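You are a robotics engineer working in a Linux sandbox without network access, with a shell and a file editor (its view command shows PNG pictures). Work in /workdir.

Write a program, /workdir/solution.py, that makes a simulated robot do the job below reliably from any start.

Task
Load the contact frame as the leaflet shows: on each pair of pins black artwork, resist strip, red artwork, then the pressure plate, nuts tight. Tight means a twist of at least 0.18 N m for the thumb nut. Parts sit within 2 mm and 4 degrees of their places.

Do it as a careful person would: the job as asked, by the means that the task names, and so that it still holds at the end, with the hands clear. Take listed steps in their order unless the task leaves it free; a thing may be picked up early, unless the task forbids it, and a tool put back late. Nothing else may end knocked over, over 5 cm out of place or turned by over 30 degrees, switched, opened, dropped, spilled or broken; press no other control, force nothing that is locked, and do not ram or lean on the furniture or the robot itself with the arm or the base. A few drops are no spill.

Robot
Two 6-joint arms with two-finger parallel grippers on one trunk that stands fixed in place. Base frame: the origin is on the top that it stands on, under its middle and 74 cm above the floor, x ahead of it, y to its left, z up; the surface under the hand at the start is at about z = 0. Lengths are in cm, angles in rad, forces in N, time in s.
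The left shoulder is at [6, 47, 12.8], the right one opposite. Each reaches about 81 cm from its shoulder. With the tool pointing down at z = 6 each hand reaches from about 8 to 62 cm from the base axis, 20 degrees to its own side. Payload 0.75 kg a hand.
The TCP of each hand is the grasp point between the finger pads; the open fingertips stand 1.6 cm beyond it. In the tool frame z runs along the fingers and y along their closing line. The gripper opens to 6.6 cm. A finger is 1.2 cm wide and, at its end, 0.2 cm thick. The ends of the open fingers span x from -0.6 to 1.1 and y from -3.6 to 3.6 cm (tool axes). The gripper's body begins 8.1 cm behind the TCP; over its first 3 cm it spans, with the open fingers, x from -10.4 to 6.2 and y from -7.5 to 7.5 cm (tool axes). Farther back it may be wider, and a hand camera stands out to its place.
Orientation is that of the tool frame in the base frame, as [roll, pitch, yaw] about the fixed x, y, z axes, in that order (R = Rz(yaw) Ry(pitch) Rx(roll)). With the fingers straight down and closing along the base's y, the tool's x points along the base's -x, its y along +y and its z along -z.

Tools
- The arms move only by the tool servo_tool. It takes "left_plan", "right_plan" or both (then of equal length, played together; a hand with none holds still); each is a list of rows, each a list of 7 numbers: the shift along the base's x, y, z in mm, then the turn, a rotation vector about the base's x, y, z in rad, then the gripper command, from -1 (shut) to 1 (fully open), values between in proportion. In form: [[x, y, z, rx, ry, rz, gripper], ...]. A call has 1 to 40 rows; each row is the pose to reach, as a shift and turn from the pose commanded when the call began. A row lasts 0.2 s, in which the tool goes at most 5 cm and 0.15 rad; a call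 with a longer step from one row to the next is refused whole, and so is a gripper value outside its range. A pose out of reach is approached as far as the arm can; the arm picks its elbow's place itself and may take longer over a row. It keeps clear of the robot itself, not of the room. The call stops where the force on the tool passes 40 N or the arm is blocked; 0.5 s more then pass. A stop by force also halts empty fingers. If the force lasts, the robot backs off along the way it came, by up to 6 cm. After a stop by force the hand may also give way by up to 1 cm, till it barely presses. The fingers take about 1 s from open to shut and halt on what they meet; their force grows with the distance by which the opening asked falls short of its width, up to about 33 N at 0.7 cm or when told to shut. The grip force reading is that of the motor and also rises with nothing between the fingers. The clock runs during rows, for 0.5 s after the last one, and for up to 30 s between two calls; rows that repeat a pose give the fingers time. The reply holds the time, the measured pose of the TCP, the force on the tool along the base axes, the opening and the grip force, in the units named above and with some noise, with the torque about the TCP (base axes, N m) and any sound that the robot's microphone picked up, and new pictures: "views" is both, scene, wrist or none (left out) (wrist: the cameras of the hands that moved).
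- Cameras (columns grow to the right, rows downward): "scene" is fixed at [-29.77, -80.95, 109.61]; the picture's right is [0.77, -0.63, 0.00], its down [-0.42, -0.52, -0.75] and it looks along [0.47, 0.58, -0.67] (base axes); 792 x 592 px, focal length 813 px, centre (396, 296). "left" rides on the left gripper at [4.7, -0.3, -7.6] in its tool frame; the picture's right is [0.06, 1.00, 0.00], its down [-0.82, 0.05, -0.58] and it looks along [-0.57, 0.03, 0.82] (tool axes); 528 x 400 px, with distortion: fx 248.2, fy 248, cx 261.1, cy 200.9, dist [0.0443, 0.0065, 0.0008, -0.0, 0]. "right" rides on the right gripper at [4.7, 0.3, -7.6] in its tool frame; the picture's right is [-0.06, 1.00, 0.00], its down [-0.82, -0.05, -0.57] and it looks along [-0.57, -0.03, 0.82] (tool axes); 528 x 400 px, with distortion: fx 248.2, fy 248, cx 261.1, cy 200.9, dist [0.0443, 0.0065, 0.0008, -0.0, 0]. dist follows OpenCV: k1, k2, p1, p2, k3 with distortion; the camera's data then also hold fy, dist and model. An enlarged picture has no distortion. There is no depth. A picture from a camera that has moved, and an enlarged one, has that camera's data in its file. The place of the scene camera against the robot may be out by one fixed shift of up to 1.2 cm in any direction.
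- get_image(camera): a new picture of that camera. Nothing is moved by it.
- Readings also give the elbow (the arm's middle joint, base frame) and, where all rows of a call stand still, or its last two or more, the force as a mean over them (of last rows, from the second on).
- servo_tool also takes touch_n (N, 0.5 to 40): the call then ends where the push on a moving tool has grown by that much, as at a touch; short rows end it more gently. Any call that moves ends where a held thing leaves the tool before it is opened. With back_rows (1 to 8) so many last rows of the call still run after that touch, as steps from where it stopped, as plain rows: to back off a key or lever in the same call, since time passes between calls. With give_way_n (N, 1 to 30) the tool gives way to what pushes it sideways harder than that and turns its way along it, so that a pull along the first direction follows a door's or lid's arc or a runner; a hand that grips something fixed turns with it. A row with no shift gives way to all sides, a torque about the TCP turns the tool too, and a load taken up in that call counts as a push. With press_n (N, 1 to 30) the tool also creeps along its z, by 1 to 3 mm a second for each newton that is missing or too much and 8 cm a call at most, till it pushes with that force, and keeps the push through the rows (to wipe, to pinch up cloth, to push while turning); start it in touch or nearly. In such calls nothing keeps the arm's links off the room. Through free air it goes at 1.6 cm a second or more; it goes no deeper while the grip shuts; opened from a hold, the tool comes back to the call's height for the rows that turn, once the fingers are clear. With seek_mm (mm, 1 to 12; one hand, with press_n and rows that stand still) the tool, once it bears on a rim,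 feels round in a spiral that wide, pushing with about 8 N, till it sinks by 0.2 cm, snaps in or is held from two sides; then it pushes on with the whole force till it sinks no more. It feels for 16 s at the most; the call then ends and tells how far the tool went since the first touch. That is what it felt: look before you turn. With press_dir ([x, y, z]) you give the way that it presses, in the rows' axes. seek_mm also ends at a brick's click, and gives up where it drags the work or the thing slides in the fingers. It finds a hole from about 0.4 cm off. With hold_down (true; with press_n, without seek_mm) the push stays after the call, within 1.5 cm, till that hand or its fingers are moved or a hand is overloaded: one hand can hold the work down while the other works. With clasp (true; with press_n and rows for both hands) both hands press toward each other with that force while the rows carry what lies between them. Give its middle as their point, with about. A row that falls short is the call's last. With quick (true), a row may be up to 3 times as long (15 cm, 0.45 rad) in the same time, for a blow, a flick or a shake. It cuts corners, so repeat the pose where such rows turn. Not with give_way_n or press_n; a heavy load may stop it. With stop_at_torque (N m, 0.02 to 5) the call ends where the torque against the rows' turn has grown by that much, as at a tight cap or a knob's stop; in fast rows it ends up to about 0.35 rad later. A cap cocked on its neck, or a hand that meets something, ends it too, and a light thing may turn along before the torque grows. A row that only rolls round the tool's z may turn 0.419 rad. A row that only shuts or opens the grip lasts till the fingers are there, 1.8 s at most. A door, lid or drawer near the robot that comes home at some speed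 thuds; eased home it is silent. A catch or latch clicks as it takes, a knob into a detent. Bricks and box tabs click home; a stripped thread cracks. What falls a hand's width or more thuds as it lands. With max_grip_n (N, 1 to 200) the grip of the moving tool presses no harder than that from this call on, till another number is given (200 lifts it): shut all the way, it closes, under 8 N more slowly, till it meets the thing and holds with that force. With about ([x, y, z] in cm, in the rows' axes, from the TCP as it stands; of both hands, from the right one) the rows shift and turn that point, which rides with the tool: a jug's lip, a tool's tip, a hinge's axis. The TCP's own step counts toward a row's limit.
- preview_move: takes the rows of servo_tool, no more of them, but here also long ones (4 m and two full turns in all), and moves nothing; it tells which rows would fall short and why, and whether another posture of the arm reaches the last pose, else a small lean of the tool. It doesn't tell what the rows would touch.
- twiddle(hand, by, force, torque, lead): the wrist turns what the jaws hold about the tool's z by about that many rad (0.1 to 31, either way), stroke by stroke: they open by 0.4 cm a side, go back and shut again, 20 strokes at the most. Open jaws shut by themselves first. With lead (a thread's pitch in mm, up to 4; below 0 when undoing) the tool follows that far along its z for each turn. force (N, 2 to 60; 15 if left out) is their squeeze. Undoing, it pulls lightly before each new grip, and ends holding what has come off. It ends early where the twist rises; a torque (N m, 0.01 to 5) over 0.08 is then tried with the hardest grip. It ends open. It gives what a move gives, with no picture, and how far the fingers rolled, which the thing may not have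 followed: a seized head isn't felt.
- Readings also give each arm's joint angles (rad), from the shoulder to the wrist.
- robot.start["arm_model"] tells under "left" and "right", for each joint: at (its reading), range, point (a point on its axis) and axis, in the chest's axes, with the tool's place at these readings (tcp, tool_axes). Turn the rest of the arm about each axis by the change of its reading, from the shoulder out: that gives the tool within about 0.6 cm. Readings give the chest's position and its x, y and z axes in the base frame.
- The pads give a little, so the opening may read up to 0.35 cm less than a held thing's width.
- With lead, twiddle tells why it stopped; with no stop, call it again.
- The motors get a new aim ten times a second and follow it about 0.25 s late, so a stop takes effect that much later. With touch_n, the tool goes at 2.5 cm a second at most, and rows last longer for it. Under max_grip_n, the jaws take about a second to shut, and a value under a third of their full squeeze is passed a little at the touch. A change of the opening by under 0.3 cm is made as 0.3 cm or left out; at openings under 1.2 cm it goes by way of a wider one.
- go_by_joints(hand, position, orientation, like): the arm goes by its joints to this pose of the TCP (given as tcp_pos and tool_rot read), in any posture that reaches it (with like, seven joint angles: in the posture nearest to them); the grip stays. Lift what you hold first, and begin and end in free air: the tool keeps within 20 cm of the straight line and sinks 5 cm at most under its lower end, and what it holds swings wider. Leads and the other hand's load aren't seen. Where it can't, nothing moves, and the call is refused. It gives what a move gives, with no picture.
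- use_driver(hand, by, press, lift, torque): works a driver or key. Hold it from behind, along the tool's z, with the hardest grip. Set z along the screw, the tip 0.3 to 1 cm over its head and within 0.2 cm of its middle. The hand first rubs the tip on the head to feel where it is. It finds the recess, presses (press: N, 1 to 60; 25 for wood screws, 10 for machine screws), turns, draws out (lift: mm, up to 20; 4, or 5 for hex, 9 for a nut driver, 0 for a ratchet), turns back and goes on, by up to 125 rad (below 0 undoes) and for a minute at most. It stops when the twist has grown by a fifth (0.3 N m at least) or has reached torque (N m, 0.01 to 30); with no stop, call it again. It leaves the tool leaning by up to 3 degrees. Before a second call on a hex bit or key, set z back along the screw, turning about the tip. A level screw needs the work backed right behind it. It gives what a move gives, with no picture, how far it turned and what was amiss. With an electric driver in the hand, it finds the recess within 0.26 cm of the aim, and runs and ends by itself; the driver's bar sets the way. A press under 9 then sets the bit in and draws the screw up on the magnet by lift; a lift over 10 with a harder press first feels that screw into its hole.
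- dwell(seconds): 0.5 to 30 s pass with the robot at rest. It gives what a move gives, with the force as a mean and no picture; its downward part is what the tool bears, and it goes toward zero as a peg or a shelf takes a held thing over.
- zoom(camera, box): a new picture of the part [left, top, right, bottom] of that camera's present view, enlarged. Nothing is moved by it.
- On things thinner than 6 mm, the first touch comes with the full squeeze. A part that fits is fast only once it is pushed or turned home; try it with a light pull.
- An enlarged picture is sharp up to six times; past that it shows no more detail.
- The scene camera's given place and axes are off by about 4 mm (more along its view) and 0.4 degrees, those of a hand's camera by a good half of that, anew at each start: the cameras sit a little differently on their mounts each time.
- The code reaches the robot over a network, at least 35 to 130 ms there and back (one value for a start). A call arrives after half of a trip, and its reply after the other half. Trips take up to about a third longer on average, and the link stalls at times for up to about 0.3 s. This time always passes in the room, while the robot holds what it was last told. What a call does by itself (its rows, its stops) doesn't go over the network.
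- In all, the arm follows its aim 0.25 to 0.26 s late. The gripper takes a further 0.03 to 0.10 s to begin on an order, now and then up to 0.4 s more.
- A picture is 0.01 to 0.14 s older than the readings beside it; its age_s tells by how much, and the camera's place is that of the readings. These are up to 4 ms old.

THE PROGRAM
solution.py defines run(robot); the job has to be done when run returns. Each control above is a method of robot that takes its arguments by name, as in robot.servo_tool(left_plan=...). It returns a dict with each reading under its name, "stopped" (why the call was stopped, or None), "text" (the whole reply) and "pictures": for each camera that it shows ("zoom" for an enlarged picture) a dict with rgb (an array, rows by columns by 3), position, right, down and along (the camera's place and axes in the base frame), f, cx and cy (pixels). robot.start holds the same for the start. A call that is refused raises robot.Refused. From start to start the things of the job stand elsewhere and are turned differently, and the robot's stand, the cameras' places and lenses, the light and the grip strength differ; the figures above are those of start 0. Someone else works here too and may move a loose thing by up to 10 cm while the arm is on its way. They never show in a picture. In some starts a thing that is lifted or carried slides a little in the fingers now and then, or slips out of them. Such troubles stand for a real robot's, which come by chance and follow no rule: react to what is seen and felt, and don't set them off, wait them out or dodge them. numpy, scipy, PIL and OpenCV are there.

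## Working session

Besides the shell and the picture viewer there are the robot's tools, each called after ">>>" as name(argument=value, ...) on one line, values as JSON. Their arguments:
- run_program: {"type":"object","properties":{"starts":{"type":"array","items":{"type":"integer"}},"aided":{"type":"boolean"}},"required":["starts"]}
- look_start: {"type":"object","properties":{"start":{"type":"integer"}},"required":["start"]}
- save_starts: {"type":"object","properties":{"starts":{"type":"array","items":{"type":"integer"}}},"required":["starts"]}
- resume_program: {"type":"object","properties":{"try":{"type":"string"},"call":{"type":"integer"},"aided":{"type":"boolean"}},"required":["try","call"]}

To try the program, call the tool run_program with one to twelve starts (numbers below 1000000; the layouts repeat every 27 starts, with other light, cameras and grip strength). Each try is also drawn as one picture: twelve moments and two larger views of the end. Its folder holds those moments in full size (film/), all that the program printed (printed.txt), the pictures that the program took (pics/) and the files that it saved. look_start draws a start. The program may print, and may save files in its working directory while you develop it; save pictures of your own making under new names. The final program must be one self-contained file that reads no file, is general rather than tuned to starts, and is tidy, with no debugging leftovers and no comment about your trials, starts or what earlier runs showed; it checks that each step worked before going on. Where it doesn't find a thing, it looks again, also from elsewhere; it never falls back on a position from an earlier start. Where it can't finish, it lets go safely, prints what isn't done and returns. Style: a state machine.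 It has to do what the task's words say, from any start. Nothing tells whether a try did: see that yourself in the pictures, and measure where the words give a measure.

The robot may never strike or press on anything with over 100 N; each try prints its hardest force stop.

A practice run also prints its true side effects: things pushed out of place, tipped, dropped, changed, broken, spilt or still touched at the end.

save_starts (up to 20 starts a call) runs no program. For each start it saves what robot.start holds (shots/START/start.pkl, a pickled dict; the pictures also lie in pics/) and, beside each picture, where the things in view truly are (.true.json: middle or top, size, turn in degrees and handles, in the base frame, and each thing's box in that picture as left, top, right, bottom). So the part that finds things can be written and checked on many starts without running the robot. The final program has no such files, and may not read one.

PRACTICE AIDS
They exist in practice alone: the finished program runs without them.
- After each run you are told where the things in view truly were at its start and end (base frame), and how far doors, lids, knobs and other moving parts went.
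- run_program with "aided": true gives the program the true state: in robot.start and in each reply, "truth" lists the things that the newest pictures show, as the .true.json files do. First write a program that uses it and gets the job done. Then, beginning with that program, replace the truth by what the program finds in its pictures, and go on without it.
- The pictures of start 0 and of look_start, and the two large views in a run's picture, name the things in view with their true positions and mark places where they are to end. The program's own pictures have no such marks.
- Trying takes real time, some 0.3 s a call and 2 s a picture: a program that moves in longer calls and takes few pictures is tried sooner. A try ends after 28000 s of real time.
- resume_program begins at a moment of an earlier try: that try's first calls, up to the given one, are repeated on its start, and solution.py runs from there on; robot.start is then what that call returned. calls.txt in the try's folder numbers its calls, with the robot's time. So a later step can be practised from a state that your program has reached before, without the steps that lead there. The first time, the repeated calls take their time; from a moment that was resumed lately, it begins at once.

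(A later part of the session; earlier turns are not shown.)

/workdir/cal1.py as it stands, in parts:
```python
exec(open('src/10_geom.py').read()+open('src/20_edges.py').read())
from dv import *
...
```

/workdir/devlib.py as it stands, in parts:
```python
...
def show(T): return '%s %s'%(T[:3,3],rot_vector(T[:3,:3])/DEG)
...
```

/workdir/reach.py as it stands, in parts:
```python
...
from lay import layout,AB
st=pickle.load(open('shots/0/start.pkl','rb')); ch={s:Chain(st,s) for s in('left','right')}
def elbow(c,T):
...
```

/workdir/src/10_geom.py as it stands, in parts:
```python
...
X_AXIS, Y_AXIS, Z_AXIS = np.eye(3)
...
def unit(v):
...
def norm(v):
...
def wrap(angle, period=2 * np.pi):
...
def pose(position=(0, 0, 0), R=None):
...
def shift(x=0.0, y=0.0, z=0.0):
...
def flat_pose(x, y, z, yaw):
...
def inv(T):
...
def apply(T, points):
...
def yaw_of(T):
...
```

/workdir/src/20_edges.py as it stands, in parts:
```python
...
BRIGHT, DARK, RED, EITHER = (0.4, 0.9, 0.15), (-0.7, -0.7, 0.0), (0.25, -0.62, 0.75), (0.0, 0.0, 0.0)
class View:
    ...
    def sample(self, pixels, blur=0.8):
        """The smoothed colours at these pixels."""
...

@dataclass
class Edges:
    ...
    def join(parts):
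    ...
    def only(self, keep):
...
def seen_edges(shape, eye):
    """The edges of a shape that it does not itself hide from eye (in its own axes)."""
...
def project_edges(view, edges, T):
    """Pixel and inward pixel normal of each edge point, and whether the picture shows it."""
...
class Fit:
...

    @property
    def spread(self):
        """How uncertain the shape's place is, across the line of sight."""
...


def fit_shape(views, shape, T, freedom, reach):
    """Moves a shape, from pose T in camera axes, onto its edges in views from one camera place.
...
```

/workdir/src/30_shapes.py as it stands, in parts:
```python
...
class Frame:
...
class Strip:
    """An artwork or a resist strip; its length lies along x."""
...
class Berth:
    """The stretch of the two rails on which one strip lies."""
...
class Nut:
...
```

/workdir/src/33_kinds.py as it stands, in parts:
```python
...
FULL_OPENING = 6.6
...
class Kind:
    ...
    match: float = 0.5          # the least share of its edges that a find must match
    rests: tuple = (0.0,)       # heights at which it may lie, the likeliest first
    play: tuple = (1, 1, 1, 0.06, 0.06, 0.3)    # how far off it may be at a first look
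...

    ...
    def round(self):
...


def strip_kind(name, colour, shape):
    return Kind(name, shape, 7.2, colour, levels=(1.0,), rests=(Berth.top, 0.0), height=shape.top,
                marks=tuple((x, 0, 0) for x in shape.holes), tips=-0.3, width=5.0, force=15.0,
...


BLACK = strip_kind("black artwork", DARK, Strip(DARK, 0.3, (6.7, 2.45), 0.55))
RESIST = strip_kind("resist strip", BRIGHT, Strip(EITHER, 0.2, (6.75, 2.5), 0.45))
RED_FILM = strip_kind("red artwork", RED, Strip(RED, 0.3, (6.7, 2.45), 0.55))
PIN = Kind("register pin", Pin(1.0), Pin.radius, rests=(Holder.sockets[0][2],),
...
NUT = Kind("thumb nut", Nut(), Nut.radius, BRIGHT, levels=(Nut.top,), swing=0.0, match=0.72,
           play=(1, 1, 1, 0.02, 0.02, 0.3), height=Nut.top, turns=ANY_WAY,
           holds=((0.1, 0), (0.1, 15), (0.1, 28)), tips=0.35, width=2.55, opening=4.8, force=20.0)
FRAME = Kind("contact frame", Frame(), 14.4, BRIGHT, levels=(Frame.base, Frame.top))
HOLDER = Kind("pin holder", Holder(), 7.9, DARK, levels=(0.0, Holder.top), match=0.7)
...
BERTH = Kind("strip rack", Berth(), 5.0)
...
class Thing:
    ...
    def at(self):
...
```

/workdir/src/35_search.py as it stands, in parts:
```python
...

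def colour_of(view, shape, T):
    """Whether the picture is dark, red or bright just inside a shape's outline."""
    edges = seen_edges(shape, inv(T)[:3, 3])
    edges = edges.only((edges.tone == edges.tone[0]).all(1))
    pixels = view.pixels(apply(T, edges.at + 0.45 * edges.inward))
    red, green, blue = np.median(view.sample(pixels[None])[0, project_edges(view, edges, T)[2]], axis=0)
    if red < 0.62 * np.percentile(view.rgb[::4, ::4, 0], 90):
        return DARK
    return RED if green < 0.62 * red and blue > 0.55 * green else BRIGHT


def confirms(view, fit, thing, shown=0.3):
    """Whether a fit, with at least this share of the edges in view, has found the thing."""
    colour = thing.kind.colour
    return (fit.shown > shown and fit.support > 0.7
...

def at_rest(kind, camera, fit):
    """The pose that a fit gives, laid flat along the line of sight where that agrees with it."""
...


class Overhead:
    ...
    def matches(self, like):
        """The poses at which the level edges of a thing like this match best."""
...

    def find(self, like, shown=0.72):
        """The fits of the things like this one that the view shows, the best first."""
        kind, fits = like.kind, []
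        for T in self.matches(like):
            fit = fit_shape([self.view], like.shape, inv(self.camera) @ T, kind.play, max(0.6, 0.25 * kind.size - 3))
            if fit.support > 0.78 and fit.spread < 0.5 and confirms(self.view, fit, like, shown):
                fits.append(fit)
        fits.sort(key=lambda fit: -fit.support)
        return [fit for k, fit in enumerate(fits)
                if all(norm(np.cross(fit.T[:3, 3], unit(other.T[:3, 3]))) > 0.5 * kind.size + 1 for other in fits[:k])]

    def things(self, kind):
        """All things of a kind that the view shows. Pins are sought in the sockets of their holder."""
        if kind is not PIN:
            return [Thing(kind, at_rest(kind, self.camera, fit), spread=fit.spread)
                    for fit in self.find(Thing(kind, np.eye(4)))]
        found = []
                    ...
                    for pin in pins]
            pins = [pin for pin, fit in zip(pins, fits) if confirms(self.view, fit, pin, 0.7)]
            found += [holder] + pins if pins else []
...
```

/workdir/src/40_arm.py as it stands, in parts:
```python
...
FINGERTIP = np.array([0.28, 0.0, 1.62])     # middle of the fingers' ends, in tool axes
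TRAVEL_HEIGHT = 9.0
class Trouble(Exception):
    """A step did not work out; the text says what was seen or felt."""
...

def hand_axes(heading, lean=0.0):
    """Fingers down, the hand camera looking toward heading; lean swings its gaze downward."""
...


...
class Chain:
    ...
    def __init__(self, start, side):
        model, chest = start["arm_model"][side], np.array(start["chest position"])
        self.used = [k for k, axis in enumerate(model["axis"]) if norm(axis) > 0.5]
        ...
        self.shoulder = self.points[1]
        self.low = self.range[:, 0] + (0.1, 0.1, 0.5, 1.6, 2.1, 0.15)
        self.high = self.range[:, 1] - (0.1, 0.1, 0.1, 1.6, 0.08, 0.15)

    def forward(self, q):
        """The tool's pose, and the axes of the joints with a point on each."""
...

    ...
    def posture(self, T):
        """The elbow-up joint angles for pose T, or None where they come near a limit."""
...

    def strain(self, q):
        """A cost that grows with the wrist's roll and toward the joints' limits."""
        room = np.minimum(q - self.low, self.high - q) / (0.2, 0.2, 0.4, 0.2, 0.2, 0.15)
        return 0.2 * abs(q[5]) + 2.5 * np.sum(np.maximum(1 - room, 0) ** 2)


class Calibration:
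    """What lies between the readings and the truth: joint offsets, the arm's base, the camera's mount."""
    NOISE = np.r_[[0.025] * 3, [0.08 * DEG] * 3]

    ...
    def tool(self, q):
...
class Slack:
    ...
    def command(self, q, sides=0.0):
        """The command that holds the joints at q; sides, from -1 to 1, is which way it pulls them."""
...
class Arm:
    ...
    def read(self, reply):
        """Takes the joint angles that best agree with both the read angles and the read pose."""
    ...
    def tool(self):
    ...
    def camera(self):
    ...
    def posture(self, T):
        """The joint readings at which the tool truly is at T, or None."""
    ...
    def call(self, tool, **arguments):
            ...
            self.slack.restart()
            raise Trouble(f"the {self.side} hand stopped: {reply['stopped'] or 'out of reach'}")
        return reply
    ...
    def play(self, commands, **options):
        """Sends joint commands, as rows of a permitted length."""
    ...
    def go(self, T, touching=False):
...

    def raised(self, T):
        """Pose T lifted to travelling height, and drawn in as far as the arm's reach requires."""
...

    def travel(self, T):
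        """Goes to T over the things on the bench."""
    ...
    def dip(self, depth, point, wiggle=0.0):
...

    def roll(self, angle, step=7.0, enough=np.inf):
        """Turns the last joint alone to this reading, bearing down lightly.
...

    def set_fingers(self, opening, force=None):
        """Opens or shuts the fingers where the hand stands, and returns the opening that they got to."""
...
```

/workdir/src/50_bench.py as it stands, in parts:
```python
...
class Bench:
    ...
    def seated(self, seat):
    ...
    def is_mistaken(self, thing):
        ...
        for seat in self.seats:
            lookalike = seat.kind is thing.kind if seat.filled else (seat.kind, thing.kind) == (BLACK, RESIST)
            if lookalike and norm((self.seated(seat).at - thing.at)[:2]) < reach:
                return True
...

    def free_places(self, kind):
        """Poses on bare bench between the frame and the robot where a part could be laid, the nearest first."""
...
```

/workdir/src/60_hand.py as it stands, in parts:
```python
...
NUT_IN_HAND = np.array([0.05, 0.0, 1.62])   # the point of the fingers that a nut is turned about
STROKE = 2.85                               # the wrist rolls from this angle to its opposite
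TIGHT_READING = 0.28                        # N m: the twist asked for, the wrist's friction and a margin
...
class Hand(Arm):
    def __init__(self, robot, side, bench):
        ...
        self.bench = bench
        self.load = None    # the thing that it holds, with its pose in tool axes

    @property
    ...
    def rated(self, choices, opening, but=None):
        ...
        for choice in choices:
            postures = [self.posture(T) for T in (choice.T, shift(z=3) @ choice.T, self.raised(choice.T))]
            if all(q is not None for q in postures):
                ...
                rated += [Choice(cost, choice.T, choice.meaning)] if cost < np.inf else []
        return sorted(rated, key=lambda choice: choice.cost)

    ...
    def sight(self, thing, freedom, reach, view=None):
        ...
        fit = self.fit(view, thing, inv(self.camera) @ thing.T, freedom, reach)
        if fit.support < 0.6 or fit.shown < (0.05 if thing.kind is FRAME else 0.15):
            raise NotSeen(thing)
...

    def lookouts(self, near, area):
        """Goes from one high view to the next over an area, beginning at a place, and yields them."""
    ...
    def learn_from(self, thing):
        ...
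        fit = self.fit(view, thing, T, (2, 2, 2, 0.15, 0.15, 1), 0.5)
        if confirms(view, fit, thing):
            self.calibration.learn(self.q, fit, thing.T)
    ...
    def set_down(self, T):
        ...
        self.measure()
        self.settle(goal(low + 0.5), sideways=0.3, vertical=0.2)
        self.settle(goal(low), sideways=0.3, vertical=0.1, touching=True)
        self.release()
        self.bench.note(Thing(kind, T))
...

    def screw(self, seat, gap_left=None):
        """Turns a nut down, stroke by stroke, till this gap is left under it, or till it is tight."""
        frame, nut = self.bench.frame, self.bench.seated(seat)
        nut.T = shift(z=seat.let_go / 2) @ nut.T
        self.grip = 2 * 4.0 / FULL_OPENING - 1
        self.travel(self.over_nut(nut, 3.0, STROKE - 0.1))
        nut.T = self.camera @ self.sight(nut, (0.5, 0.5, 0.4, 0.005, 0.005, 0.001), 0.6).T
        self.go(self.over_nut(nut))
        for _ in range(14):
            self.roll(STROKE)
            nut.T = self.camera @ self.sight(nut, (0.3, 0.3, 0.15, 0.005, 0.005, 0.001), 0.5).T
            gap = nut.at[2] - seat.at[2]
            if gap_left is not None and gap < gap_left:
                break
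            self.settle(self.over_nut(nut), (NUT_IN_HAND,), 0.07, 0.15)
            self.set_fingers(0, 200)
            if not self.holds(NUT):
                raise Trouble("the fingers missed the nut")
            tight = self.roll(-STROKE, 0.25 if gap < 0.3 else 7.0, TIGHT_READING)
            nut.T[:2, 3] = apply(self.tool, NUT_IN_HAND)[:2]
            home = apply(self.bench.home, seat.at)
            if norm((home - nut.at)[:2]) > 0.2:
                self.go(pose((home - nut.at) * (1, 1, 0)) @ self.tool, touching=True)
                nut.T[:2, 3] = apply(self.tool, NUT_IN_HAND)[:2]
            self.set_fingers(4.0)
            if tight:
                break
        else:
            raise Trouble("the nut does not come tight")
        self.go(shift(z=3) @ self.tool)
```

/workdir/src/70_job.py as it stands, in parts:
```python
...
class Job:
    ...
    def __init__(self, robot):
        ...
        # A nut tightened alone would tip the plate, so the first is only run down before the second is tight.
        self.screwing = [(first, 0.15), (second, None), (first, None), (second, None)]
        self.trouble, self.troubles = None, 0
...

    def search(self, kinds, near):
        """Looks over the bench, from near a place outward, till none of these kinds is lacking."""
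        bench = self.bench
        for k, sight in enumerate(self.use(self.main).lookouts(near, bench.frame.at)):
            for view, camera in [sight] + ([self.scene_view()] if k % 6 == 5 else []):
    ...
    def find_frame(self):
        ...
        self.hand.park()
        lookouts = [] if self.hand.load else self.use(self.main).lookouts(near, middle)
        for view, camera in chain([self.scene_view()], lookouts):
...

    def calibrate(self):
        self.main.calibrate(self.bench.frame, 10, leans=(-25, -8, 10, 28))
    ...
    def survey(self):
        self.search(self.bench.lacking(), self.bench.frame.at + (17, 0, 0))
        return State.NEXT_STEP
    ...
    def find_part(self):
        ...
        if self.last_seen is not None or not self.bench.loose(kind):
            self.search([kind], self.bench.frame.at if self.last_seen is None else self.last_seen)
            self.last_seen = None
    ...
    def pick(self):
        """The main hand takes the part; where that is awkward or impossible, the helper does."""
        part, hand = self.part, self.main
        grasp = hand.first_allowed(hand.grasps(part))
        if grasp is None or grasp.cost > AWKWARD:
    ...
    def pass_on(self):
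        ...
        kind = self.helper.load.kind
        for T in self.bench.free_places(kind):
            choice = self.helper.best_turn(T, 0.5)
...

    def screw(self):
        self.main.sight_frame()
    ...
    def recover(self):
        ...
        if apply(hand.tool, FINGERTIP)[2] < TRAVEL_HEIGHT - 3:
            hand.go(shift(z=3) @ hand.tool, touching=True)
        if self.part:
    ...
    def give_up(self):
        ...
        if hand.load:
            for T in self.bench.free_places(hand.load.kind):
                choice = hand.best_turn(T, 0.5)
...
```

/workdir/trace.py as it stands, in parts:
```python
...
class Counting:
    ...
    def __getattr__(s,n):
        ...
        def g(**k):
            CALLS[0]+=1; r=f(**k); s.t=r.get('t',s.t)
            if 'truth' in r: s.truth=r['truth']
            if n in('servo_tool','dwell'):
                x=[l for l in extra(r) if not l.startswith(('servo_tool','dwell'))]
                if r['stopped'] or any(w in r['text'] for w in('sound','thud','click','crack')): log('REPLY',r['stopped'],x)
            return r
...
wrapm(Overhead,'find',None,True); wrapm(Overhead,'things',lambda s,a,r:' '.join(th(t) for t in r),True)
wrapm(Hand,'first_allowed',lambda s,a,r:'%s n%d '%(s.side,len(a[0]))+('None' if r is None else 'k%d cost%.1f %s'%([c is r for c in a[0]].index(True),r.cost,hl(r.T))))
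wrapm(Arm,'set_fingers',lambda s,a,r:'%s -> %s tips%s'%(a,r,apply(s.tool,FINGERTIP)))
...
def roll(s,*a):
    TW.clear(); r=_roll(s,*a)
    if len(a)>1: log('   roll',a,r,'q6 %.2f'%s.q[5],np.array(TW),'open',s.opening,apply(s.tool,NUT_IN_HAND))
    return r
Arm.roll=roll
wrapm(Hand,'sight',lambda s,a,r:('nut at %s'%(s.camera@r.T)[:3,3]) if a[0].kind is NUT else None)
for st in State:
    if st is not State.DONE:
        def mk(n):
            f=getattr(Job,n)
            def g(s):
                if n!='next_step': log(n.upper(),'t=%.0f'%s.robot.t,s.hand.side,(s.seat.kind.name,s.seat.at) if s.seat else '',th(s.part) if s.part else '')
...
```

View /workdir/v/a.png

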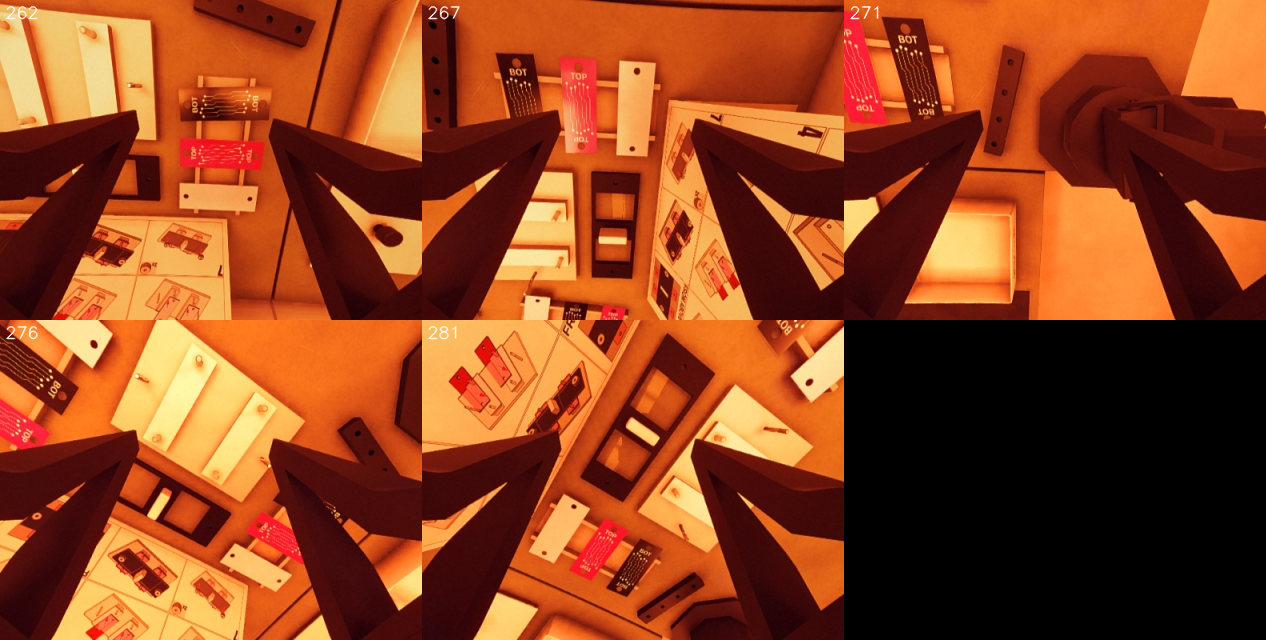

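```bash
cd /workdir; python3 -c "
import cv2
im=cv2.imread('runs/042_start3/film.png'); print(im.shape); c=im[600:1000,50:600]; cv2.imwrite('v/a.png',cv2.resize(c[110:330,120:420],None,fx=3.5,fy=3.5,interpolation=cv2.INTER_CUBIC))"; ls runs/042_start3 | grep -v "^d[0-9]"
```

```text
(1000, 1280, 3)
calls.txt
film
film.png
log.txt
pics
printed.txt
solution.py
```

View /workdir/v/a.png

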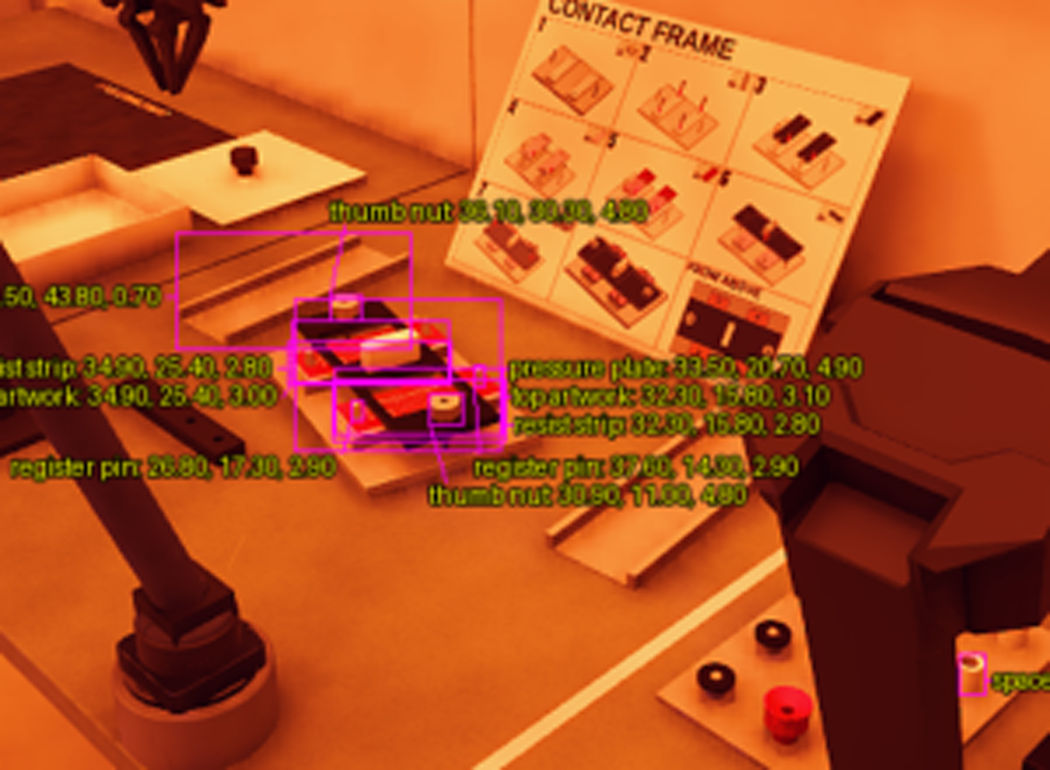

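```bash
cd /workdir; python3 - <<'E'
def sub(f,a,b,n=1):
    s=open(f).read(); assert s.count(a)>=1,(f,a); open(f,'w').write(s.replace(a,b) if n==0 else s.replace(a,b,n))
def between(f,a,b,new):
    s=open(f).read(); i=s.index(a); j=s.index(b,i) if b else len(s); open(f,'w').write(s[:i]+new+s[j:])
import pickle,numpy as np
print(np.array(pickle.load(open('shots/0/start.pkl','rb'))['arm_model']['left']['range']).round(2).tolist())
f='src/35_search.py'
between(f,'def colour_of','def at_rest','''def colour_of(view, shape, T):
    """Whether the picture is dark, red or bright just inside a shape's outline."""
    edges = seen_edges(shape, inv(T)[:3, 3])
    edges = edges.only((edges.tone == edges.tone[0]).all(1))
    pixels = view.pixels(apply(T, edges.at + 0.45 * edges.inward))
    red, green, blue = np.median(view.sample(pixels[None])[0, project_edges(view, edges, T)[2]], axis=0)
    if red < 0.75 * np.percentile(view.rgb[::4, ::4, 0], 90):
        return DARK if green < 0.4 * red else None
    if green < 0.55 * red and blue > 0.6 * green:
        return RED
    return BRIGHT if green > 0.44 * red else None


''')
between(f,'    def find(self','    def things','''    def find(self, like, shown=0.72):
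        """The fits of the things like this one that the view shows, the best first."""
        kind, reach = like.kind, max(0.6, 0.25 * like.kind.size - 3)
        fits = [fit_shape([self.view], like.shape, inv(self.camera) @ T, kind.play, reach)
                for T in self.matches(like)]
        fits = sorted((fit for fit in fits if fit.support > kind.support and fit.shown > shown / 2),
                      key=lambda fit: -fit.support)

        def stands_alone(k):
            sight = unit(fits[k].T[:3, 3])
            return all(norm(np.cross(other.T[:3, 3], sight)) > 0.5 * kind.size + 1 for other in fits[:k])

        return [fit for k, fit in enumerate(fits) if fit.shown > shown and fit.spread < 0.5 and stands_alone(k)
                and kind.colour in (None, colour_of(self.view, like.shape, fit.T))]

''')
sub(f,'if confirms(self.view, fit, pin, 0.7)]','if fit.confirms(0.7)]')
f='src/20_edges.py'
sub(f,'''    @property
    def spread(self):''','''    def confirms(self, shown, support=0.7):
        return self.shown > shown and self.support > support

    @property
    def spread(self):''')
f='src/33_kinds.py'
sub(f,'''    rests: tuple''','''    support: float = 0.78       # the least share that must be confirmed once it is fitted
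    rests: tuple''')
sub(f,'def strip_kind(name, colour, shape):\n    return Kind(name, shape, 7.2, colour, levels=(1.0,), rests','def strip_kind(name, colour, shape, support):\n    return Kind(name, shape, 7.2, colour, levels=(1.0,), support=support, rests')
sub(f,'Strip(DARK, 0.3, (6.7, 2.45), 0.55))','Strip(DARK, 0.3, (6.7, 2.45), 0.55), 0.78)')
sub(f,'(6.75, 2.5), 0.45))','(6.75, 2.5), 0.45), 0.88)')
sub(f,'Strip(RED, 0.3, (6.7, 2.45), 0.55))','Strip(RED, 0.3, (6.7, 2.45), 0.55), 0.78)')
sub(f,'levels=(Frame.base, Frame.top))','levels=(Frame.base, Frame.top), support=0.7)')
f='src/50_bench.py'
sub(f,'''            lookalike = seat.kind is thing.kind if seat.filled else (seat.kind, thing.kind) == (BLACK, RESIST)
''','''            lookalike = seat.kind is thing.kind if seat.filled else (seat.kind, thing.kind) == (BLACK, RESIST)
''')
between(f,'    def free_places',None,'''    def free_places(self, kind, near):
        """Where a part could be laid: a strip on an empty berth, else any part on bare bench, the nearest first."""
        outline = kind.shape.edges(1000 * Z_AXIS).at[::4] * (1, 1, 0)
        if Berth.top in kind.rests:
            for berth in self.loose(BERTH):
                if all(thing.kind is BERTH or norm((thing.at - berth.at)[:2]) > 6.5 for thing in self.things):
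                    yield shift(z=Berth.top) @ berth.T
        spots = [self.frame.at[:2] + offset for offset in product(range(-16, 21, 2), range(-32, 33, 2))]
        for spot, yaw in product(sorted(spots, key=lambda spot: norm(spot - near[:2])),
                                 (0.0,) if kind.round else (np.pi / 2, 0.0)):
            T = flat_pose(*spot, 0.0, yaw)
            points = apply(T, outline)
            if points[:, 0].min() > 14 and self.gaps(points + 0.4 * Z_AXIS).min() > 2.5:
                yield T
''')
f='src/40_arm.py'
between(f,'        self.low = self.range','    def forward','''        self.low = self.range[:, 0] + (0.03, 0.03, 0.35, 1.4, 2.0, 0.03)
        self.high = self.range[:, 1] - (0.03, 0.03, 0.03, 1.4, 0.03, 0.03)

''')
between(f,'    def strain','class Calibration','''    def strain(self, q):
        """A cost that grows with the wrist's roll and toward the joints' limits; infinite close to them."""
        room = np.minimum(q - self.low, self.high - q) - (0.07, 0.07, 0.15, 0.2, 0.05, 0.12)
        tight = np.maximum(1 - room / (0.2, 0.2, 0.4, 0.2, 0.2, 0.15), 0)
        return 0.2 * abs(q[5]) + 2.5 * tight @ tight if room.min() > 0 else np.inf


''')
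sub(f,'''def hand_axes''','''class Stopped(Trouble):
    """The robot ended a move early."""


def hand_axes''')
sub(f,'raise Trouble(f"the {self.side} hand stopped:','raise Stopped(f"the {self.side} hand stopped:')
between(f,'    def raised','    def travel','''    def lifted(self, T, rise):
        """Pose T lifted, and drawn in or pushed out as far as the arm's reach requires."""
        inward = unit((self.chain.shoulder - T[:3, 3]) * (1, 1, 0))
        choices = [pose(rise * (Z_AXIS + pull * inward)) @ T for pull in (0, 0.4, 0.8, -0.4, 1.4)]
        return next((P for P in choices if self.posture(P) is not None), choices[0])

    def raised(self, T):
        """Pose T lifted to travelling height."""
        rise = TRAVEL_HEIGHT - apply(T, FINGERTIP)[2]
        return self.lifted(T, rise) if rise > 1.5 else T

''')
between(f,'    def roll','    def set_fingers','''    def roll(self, angle, twist=None):
        """Turns the last joint alone to this reading, bearing down lightly.

        With twist (N m), it turns in one call that this much resistance ends, and tells whether it did.
        """
        route = np.linspace(self.q, np.r_[self.q[:5], angle], 41 if twist else 13)[1:]
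        try:
            self.play([self.slack.command(q, 0.5 * np.eye(6)[1]) for q in route],
                      **({"stop_at_torque": twist} if twist else {}))
        except Stopped as stop:
            if "torque" not in str(stop):
                raise
            return True
        return False

''')
f='src/60_hand.py'
between(f,'STROKE = ','@dataclass','''STROKE = 2.65                               # the wrist rolls from this angle to its opposite
SEATING_TWIST, TIGHT_TWIST = 0.12, 0.22     # N m


''')
between(f,'            postures = [self.posture','        return sorted(rated','''            postures = [self.posture(T) for T in (choice.T, shift(z=3) @ choice.T)]
            if all(q is not None for q in postures) and self.posture(self.raised(choice.T)) is not None:
                cost = choice.cost + max(self.chain.strain(q) for q in postures)
                cost += self.bench.crowding(choice.T, opening, but) if cost < np.inf else 0.0
                rated += [Choice(cost, choice.T, choice.meaning)] if cost < np.inf else []
''')
sub(f,'if fit.support < 0.6 or fit.shown < (0.05 if thing.kind is FRAME else 0.15):','if not (fit.confirms(0.05, 0.55) if thing.kind is FRAME else fit.confirms(0.15)):')
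sub(f,'if confirms(view, fit, thing):','if fit.confirms(0.3):')
between(f,'    def lookouts','    def calibrate','''    def lookouts(self, near, area, looks):
        """Goes to high views, first so many of a place and then of the area round it, and yields them."""
        grid = [area + (x, y, 0) for x, y in product((-17, 0, 17), (-24, 0, 24))]
        grid = sorted((point for point in grid if norm(point - near) > 5), key=lambda point: norm(point - near))
        seen, self.grip = [], 1.0
        for point in [near] * looks + 2 * grid:
            headings = [heading for other, heading in seen if other is point]
            choice = self.first_allowed([choice for choice in self.viewpoints(point, (32,), (15, -5, -25))
                                         if all(abs(wrap(yaw_of(choice.T) - used)) > 1.3 for used in headings)])
            if choice:
                seen.append((point, yaw_of(choice.T)))
                self.travel(choice.T)
                yield self.see(), self.camera

''')
sub(f,'''        self.load = None
        self.go(shift(z=3) @ self.tool)''','''        self.load = None
        self.go(self.lifted(self.tool, 3))''')
between(f,'        self.settle(goal(low + 0.5)','        self.release()','''        self.settle(goal(low + 0.8), sideways=0.2, vertical=0.2)
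        self.dip(1.0, FINGERTIP)
''')
between(f,'    def screw(self',None,'''    def screw(self, seat, gap_left=None):
        """Turns a nut down, stroke by stroke, till about this gap is left under it, or till it is tight."""
        nut = self.bench.seated(seat)
        nut.T = shift(z=seat.let_go / 2) @ nut.T
        self.grip = 2 * 4.0 / FULL_OPENING - 1
        self.travel(self.over_nut(nut, 3.0, STROKE))
        nut.T = self.camera @ self.sight(nut, (0.5, 0.5, 0.4, 0.005, 0.005, 0.001), 0.6).T
        self.go(self.over_nut(nut))
        bearing = nut.at[2] - seat.at[2] < 0.15
        for _ in range(24):
            self.roll(STROKE)
            nut.T = self.camera @ self.sight(nut, (0.3, 0.3, 0.15, 0.005, 0.005, 0.001), 0.5).T
            to_go = np.inf if gap_left is None else 2 * np.pi * (nut.at[2] - seat.at[2] - gap_left) / Nut.pitch
            if to_go < 2:
                break
            self.settle(self.over_nut(nut), (NUT_IN_HAND,), 0.07, 0.15)
            self.set_fingers(0, 200)
            if not self.holds(NUT):
                raise Trouble("the fingers missed the nut")
            if bearing and gap_left is None:
                tight = self.roll(STROKE - 1.6, TIGHT_TWIST)
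            else:
                tight, bearing = False, self.roll(STROKE - min(to_go, 2 * STROKE), SEATING_TWIST)
            nut.T[:2, 3] = apply(self.tool, NUT_IN_HAND)[:2]
            self.set_fingers(4.0)
            if tight:
                break
        else:
            raise Trouble("the nut does not come tight")
        self.go(shift(z=3) @ self.tool)
''')
f='src/70_job.py'
sub(f,'(first, 0.15)','(first, 0.07)')
sub(f,'def search(self, kinds, near):','def search(self, kinds, near, looks):')
sub(f,'lookouts(near, bench.frame.at)','lookouts(near, bench.frame.at, looks)')
sub(f,'lookouts(near, middle)','lookouts(near, middle, 2)')
sub(f,'self.bench.frame.at + (17, 0, 0))','self.bench.frame.at + (17, 0, 0), 1)')
sub(f,'if self.last_seen is None else self.last_seen)','if self.last_seen is None else self.last_seen, 3)')
sub(f,'part, hand = self.part, self.main\n','part, hand = self.part, self.use(self.main)\n')
sub(f,'self.bench.free_places(kind):','self.bench.free_places(kind, self.helper.tool[:3, 3]):')
sub(f,'self.bench.free_places(hand.load.kind):','self.bench.free_places(hand.load.kind, hand.tool[:3, 3]):')
sub(f,'hand.go(shift(z=3) @ hand.tool, touching=True)','hand.go(hand.lifted(hand.tool, 3), touching=True)')
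f='trace.py'
sub(f,"if len(a)>1: log('   roll',a,r,'q6 %.2f'%s.q[5],np.array(TW),'open',s.opening,apply(s.tool,NUT_IN_HAND))","if len(a)>1: log('   roll %.2f %.2f'%a,r,'q6 %.2f'%s.q[5],'tq',s.robot.tq,'open',s.opening,apply(s.tool,NUT_IN_HAND))")
sub(f,"            if 'truth' in r","            if 'left_wrist_torque' in r: s.tq=r['left_wrist_torque'][2]\n            if 'truth' in r")
sub(f,"log('REPLY',r['stopped'],x)","log('REPLY',r['stopped'],[l for l in x if not l.startswith('stopped')])")
sub(f,"wrapm(Hand,'first_allowed',lambda s,a,r:'%s n%d '","wrapm(Hand,'first_allowed',lambda s,a,r:a[0] and '%s n%d '")
sub(f,"wrapm(Hand,'sight',lambda s,a,r:('nut at %s'%(s.camera@r.T)[:3,3]) if a[0].kind is NUT else None)","wrapm(Hand,'sight',lambda s,a,r:('nut at %s'%(s.camera@r.T)[:3,3]) if a[0].kind is NUT else None)\n_col=colour_of\ndef colour_of(view,shape,T):\n    r=_col(view,shape,T)\n    if r is None and isinstance(shape,(Nut,Leaflet,Frame)): log('   no colour',type(shape).__name__,T[:3,3])\n    return r")
E
cat > x_twist.py <<'E'
def nut_truth(robot,y):
    t=[t for t in robot.get_image(camera='scene')['truth']+robot.get_image(camera='left')['truth'] if t['name']=='thumb nut' and abs(t['centre'][1]-y)<5]
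    return (t[0]['yaw'],t[0]['centre']) if t else None
def inspect(job):
    h=job.main; h.sight_frame(); log('FRAME',show(inv(job.bench.home)@job.bench.frame.T))
    for seat in job.bench.seats[-2:]:
        nut=job.bench.seated(seat); h.grip=2*4/6.6-1; h.travel(h.over_nut(nut,3.,0.))
        nut.T=h.camera@h.sight(nut,(.5,.5,.4,.005,.005,.001),.6).T; h.go(h.over_nut(nut))
        nut.T=h.camera@h.sight(nut,(.3,.3,.15,.005,.005,.001),.5).T; h.settle(h.over_nut(nut),(NUT_IN_HAND,),.07,.15); h.set_fingers(0,200)
        q=h.q.copy(); sg=-1 if seat.at[1]<0 else 1; o=[]
        for k in range(14):
            h.play([h.slack.command(q+np.eye(6)[5]*sg*.02*k,.5*np.eye(6)[1])]*4); tq=h.robot.tq
            t=nut_truth(h.robot,nut.at[1]); o.append('%.3f:%.2f:%s'%(h.q[5]-q[5],tq,t and t[0]))
        log('TWIST',sg,t,' '.join(o)); h.set_fingers(4.); h.go(shift(z=3)@h.tool)
    return State.LEAVE
Job.inspect=inspect
E
./mk.sh devlib.py trace.py x_twist.py; python3 s6.py h | cut -c1-150;  python3 s6.py 'range(0,27,3)' | cut -c1-150
```

```text
[[-3.05, 3.05], [-1.82, 1.22], [0.0, 0.0], [0.03, 3.11], [-3.05, 3.05], [-1.83, 2.2], [-3.05, 3.05]]
1838 solution.py
 5   0 P 2.3s
 5  60 BTTP 2.4s
 5 120  !S[30. 24.  2.] z2.2PppppF 2.6s
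 5 240 BSTN 1.9s
 5 300 BSTN !N[66. 18.  0.]  2.0s
20   0 BPL(54,15) 2.1s
20  60 STTP 2.1s
20 120  !S[30. 24.  2.] z2.0PppppF 2.2s
20 240 BSN 2.0s
20 300 BSTN 2.1s
22   0 P 2.3s
22  60 STPNL(55,24) 2.6s
22 120  !S[31. 22.  2.] z1.9PppppF 2.6s
22 240 N 2.1s
22 300 BSTN 2.0s
 0   s BBSS !S[31. 23.  1.]  !S[31. 13.  1.] TTPNNppppL(54,17)F 2.7s
 3   s BBS !S[32. 14.  1.]  !S[32. 24.  1.] STTPNNppppL(55,16)F 2.6s
 6   s BBSS !S[30. 25.  1.]  !S[30. 15.  1.] TTPNNppppL(54,25)F 2.7s
 9   s B !S[31. 25.  1.] STTNNpppp !p[63. 30.  0.] F 3.1s
12   s BS !S[32. 14.  1.]  !S[32. 24.  1.] TTNNppppF 3.2s
15   s BBSS !S[32. 26.  1.]  !S[32. 15.  1.] TTPNNppppF 3.2s
18   s BBSS !S[32. 25.  1.]  !S[32. 14.  1.] TTPNNppppL(56,24)F 3.2s
21   s BBSS !S[31. 25.  1.]  !S[31. 15.  1.] TPNNppppL(54,15)F 3.2s
24   s BBSS !S[31. 24.  1.]  !S[31. 14.  1.] TTPNNppppL(54,19)F 3.1s
```

```bash
cd /workdir && wc -l src/*.py solution.py && cat mk.sh && cat x_twist.py && cat trace.py
```

```text
    81 src/10_geom.py
   276 src/20_edges.py
   125 src/30_shapes.py
   101 src/33_kinds.py
   117 src/35_search.py
   410 src/40_arm.py
    89 src/50_bench.py
   296 src/60_hand.py
   220 src/70_job.py
  1838 solution.py
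  3553 total
#!/bin/bash
# usage: mk.sh [dev tail files]
cd /workdir
python3 - "$@" <<'P'
import glob,sys
parts=[open(f).read().strip('\n') for f in sorted(glob.glob('src/*.py'))+sys.argv[1:]]
open('solution.py','w').write('\n\n\n'.join(parts)+'\n')
P
python3 -c "import ast;ast.parse(open('solution.py').read())" && wc -l solution.py
def nut_truth(robot,y):
    t=[t for t in robot.get_image(camera='scene')['truth']+robot.get_image(camera='left')['truth'] if t['name']=='thumb nut' and abs(t['centre'][1]-y)<5]
    return (t[0]['yaw'],t[0]['centre']) if t else None
def inspect(job):
    h=job.main; h.sight_frame(); log('FRAME',show(inv(job.bench.home)@job.bench.frame.T))
    for seat in job.bench.seats[-2:]:
        nut=job.bench.seated(seat); h.grip=2*4/6.6-1; h.travel(h.over_nut(nut,3.,0.))
        nut.T=h.camera@h.sight(nut,(.5,.5,.4,.005,.005,.001),.6).T; h.go(h.over_nut(nut))
        nut.T=h.camera@h.sight(nut,(.3,.3,.15,.005,.005,.001),.5).T; h.settle(h.over_nut(nut),(NUT_IN_HAND,),.07,.15); h.set_fingers(0,200)
        q=h.q.copy(); sg=-1 if seat.at[1]<0 else 1; o=[]
        for k in range(14):
            h.play([h.slack.command(q+np.eye(6)[5]*sg*.02*k,.5*np.eye(6)[1])]*4); tq=h.robot.tq
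            t=nut_truth(h.robot,nut.at[1]); o.append('%.3f:%.2f:%s'%(h.q[5]-q[5],tq,t and t[0]))
        log('TWIST',sg,t,' '.join(o)); h.set_fingers(4.); h.go(shift(z=3)@h.tool)
    return State.LEAVE
Job.inspect=inspect
# ---- tracing (development only)
LOG=open('log.txt','w',buffering=1); CALLS=[0]; DBG={'fits':True}
def log(*a): print('[%d]'%CALLS[0],*a,file=LOG)
class Counting:
    def __init__(s,r): s.r=r; s.start=r.start; s.Refused=r.Refused; s.t=0
    def __getattr__(s,n):
        f=getattr(s.r,n)
        def g(**k):
            CALLS[0]+=1; r=f(**k); s.t=r.get('t',s.t)
            if 'left_wrist_torque' in r: s.tq=r['left_wrist_torque'][2]
            if 'truth' in r: s.truth=r['truth']
            if n in('servo_tool','dwell'):
                x=[l for l in extra(r) if not l.startswith(('servo_tool','dwell'))]
                if r['stopped'] or any(w in r['text'] for w in('sound','thud','click','crack')): log('REPLY',r['stopped'],[l for l in x if not l.startswith('stopped')])
            return r
        return g
_fit=fit_shape; INSEARCH=[0]
def fit_shape(views,shape,T,freedom,reach):
    r=_fit(views,shape,T,freedom,reach)
    if not INSEARCH[0]:
        im=draw(views[-1],shape,r.T); cv2.putText(im,'%d s%.2f v%.2f'%(CALLS[0],r.support,r.shown),(330,18),0,.55,(255,255,255),1,cv2.LINE_AA); save(im,type(shape).__name__)
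        log('   fit d%03d'%NSAVE[0],type(shape).__name__,'s%.2f v%.2f d%.0f'%(r.support,r.shown,norm(T[:3,3])),show(inv(T)@r.T))
    return r
def wrapm(cls,name,fmt=None,search=False):
    f=getattr(cls,name)
    def g(s,*a,**k):
        INSEARCH[0]+=search
        try: r=f(s,*a,**k)
        except Exception as e:
            if fmt: log('  ',name,'RAISED',e)
            raise
        finally: INSEARCH[0]-=search
        if fmt:
            t=fmt(s,a,r)
            if t: log('  ',name,t)
        return r
    setattr(cls,name,g)
def th(t): return '%s(%.1f,%.1f,%.2f|%.0f)'%(t.kind.name,*t.at,yaw_of(t.T)/DEG)
def hl(T): z=T[:3,2]; return 'tips%s head%.0f lean%.0f'%(apply(T,FINGERTIP).round(1),wrap(yaw_of(T)+np.pi)/DEG,np.arcsin(T[2,0])/DEG)
wrapm(Overhead,'find',None,True); wrapm(Overhead,'things',lambda s,a,r:' '.join(th(t) for t in r),True)
wrapm(Hand,'first_allowed',lambda s,a,r:a[0] and '%s n%d '%(s.side,len(a[0]))+('None' if r is None else 'k%d cost%.1f %s'%([c is r for c in a[0]].index(True),r.cost,hl(r.T))))
wrapm(Arm,'set_fingers',lambda s,a,r:'%s -> %s tips%s'%(a,r,apply(s.tool,FINGERTIP)))
wrapm(Arm,'dip',lambda s,a,r:'%.2f mark%s'%(a[0],apply(inv(s.bench.frame.T)@s.tool,apply(s.load.T,s.load.kind.marks)).round(2).tolist()))
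wrapm(Arm,'settle',lambda s,a,r:'miss %.2f %.2f'%s.miss(*a[:2]))
_play=Arm.play; TW=[]
def play(s,c,**k):
    r=_play(s,c,**k); TW.append(r[s.side+'_wrist_torque'][2]); return r
Arm.play=play
_roll=Arm.roll
def roll(s,*a):
    TW.clear(); r=_roll(s,*a)
    if len(a)>1: log('   roll %.2f %.2f'%a,r,'q6 %.2f'%s.q[5],'tq',s.robot.tq,'open',s.opening,apply(s.tool,NUT_IN_HAND))
    return r
Arm.roll=roll
wrapm(Hand,'sight',lambda s,a,r:('nut at %s'%(s.camera@r.T)[:3,3]) if a[0].kind is NUT else None)
_col=colour_of
def colour_of(view,shape,T):
    r=_col(view,shape,T)
    if r is None and isinstance(shape,(Nut,Leaflet,Frame)): log('   no colour',type(shape).__name__,T[:3,3])
    return r
for st in State:
    if st is not State.DONE:
        def mk(n):
            f=getattr(Job,n)
            def g(s):
                if n!='next_step': log(n.upper(),'t=%.0f'%s.robot.t,s.hand.side,(s.seat.kind.name,s.seat.at) if s.seat else '',th(s.part) if s.part else '')
                if n=='recover': log('TROUBLE',s.trouble)
                return f(s)
            setattr(Job,n,g)
        mk(st.name.lower())
def run(robot):
    t0=time.process_time(); Job(Counting(robot)).run(); print('cpu %.0f'%(time.process_time()-t0))
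```

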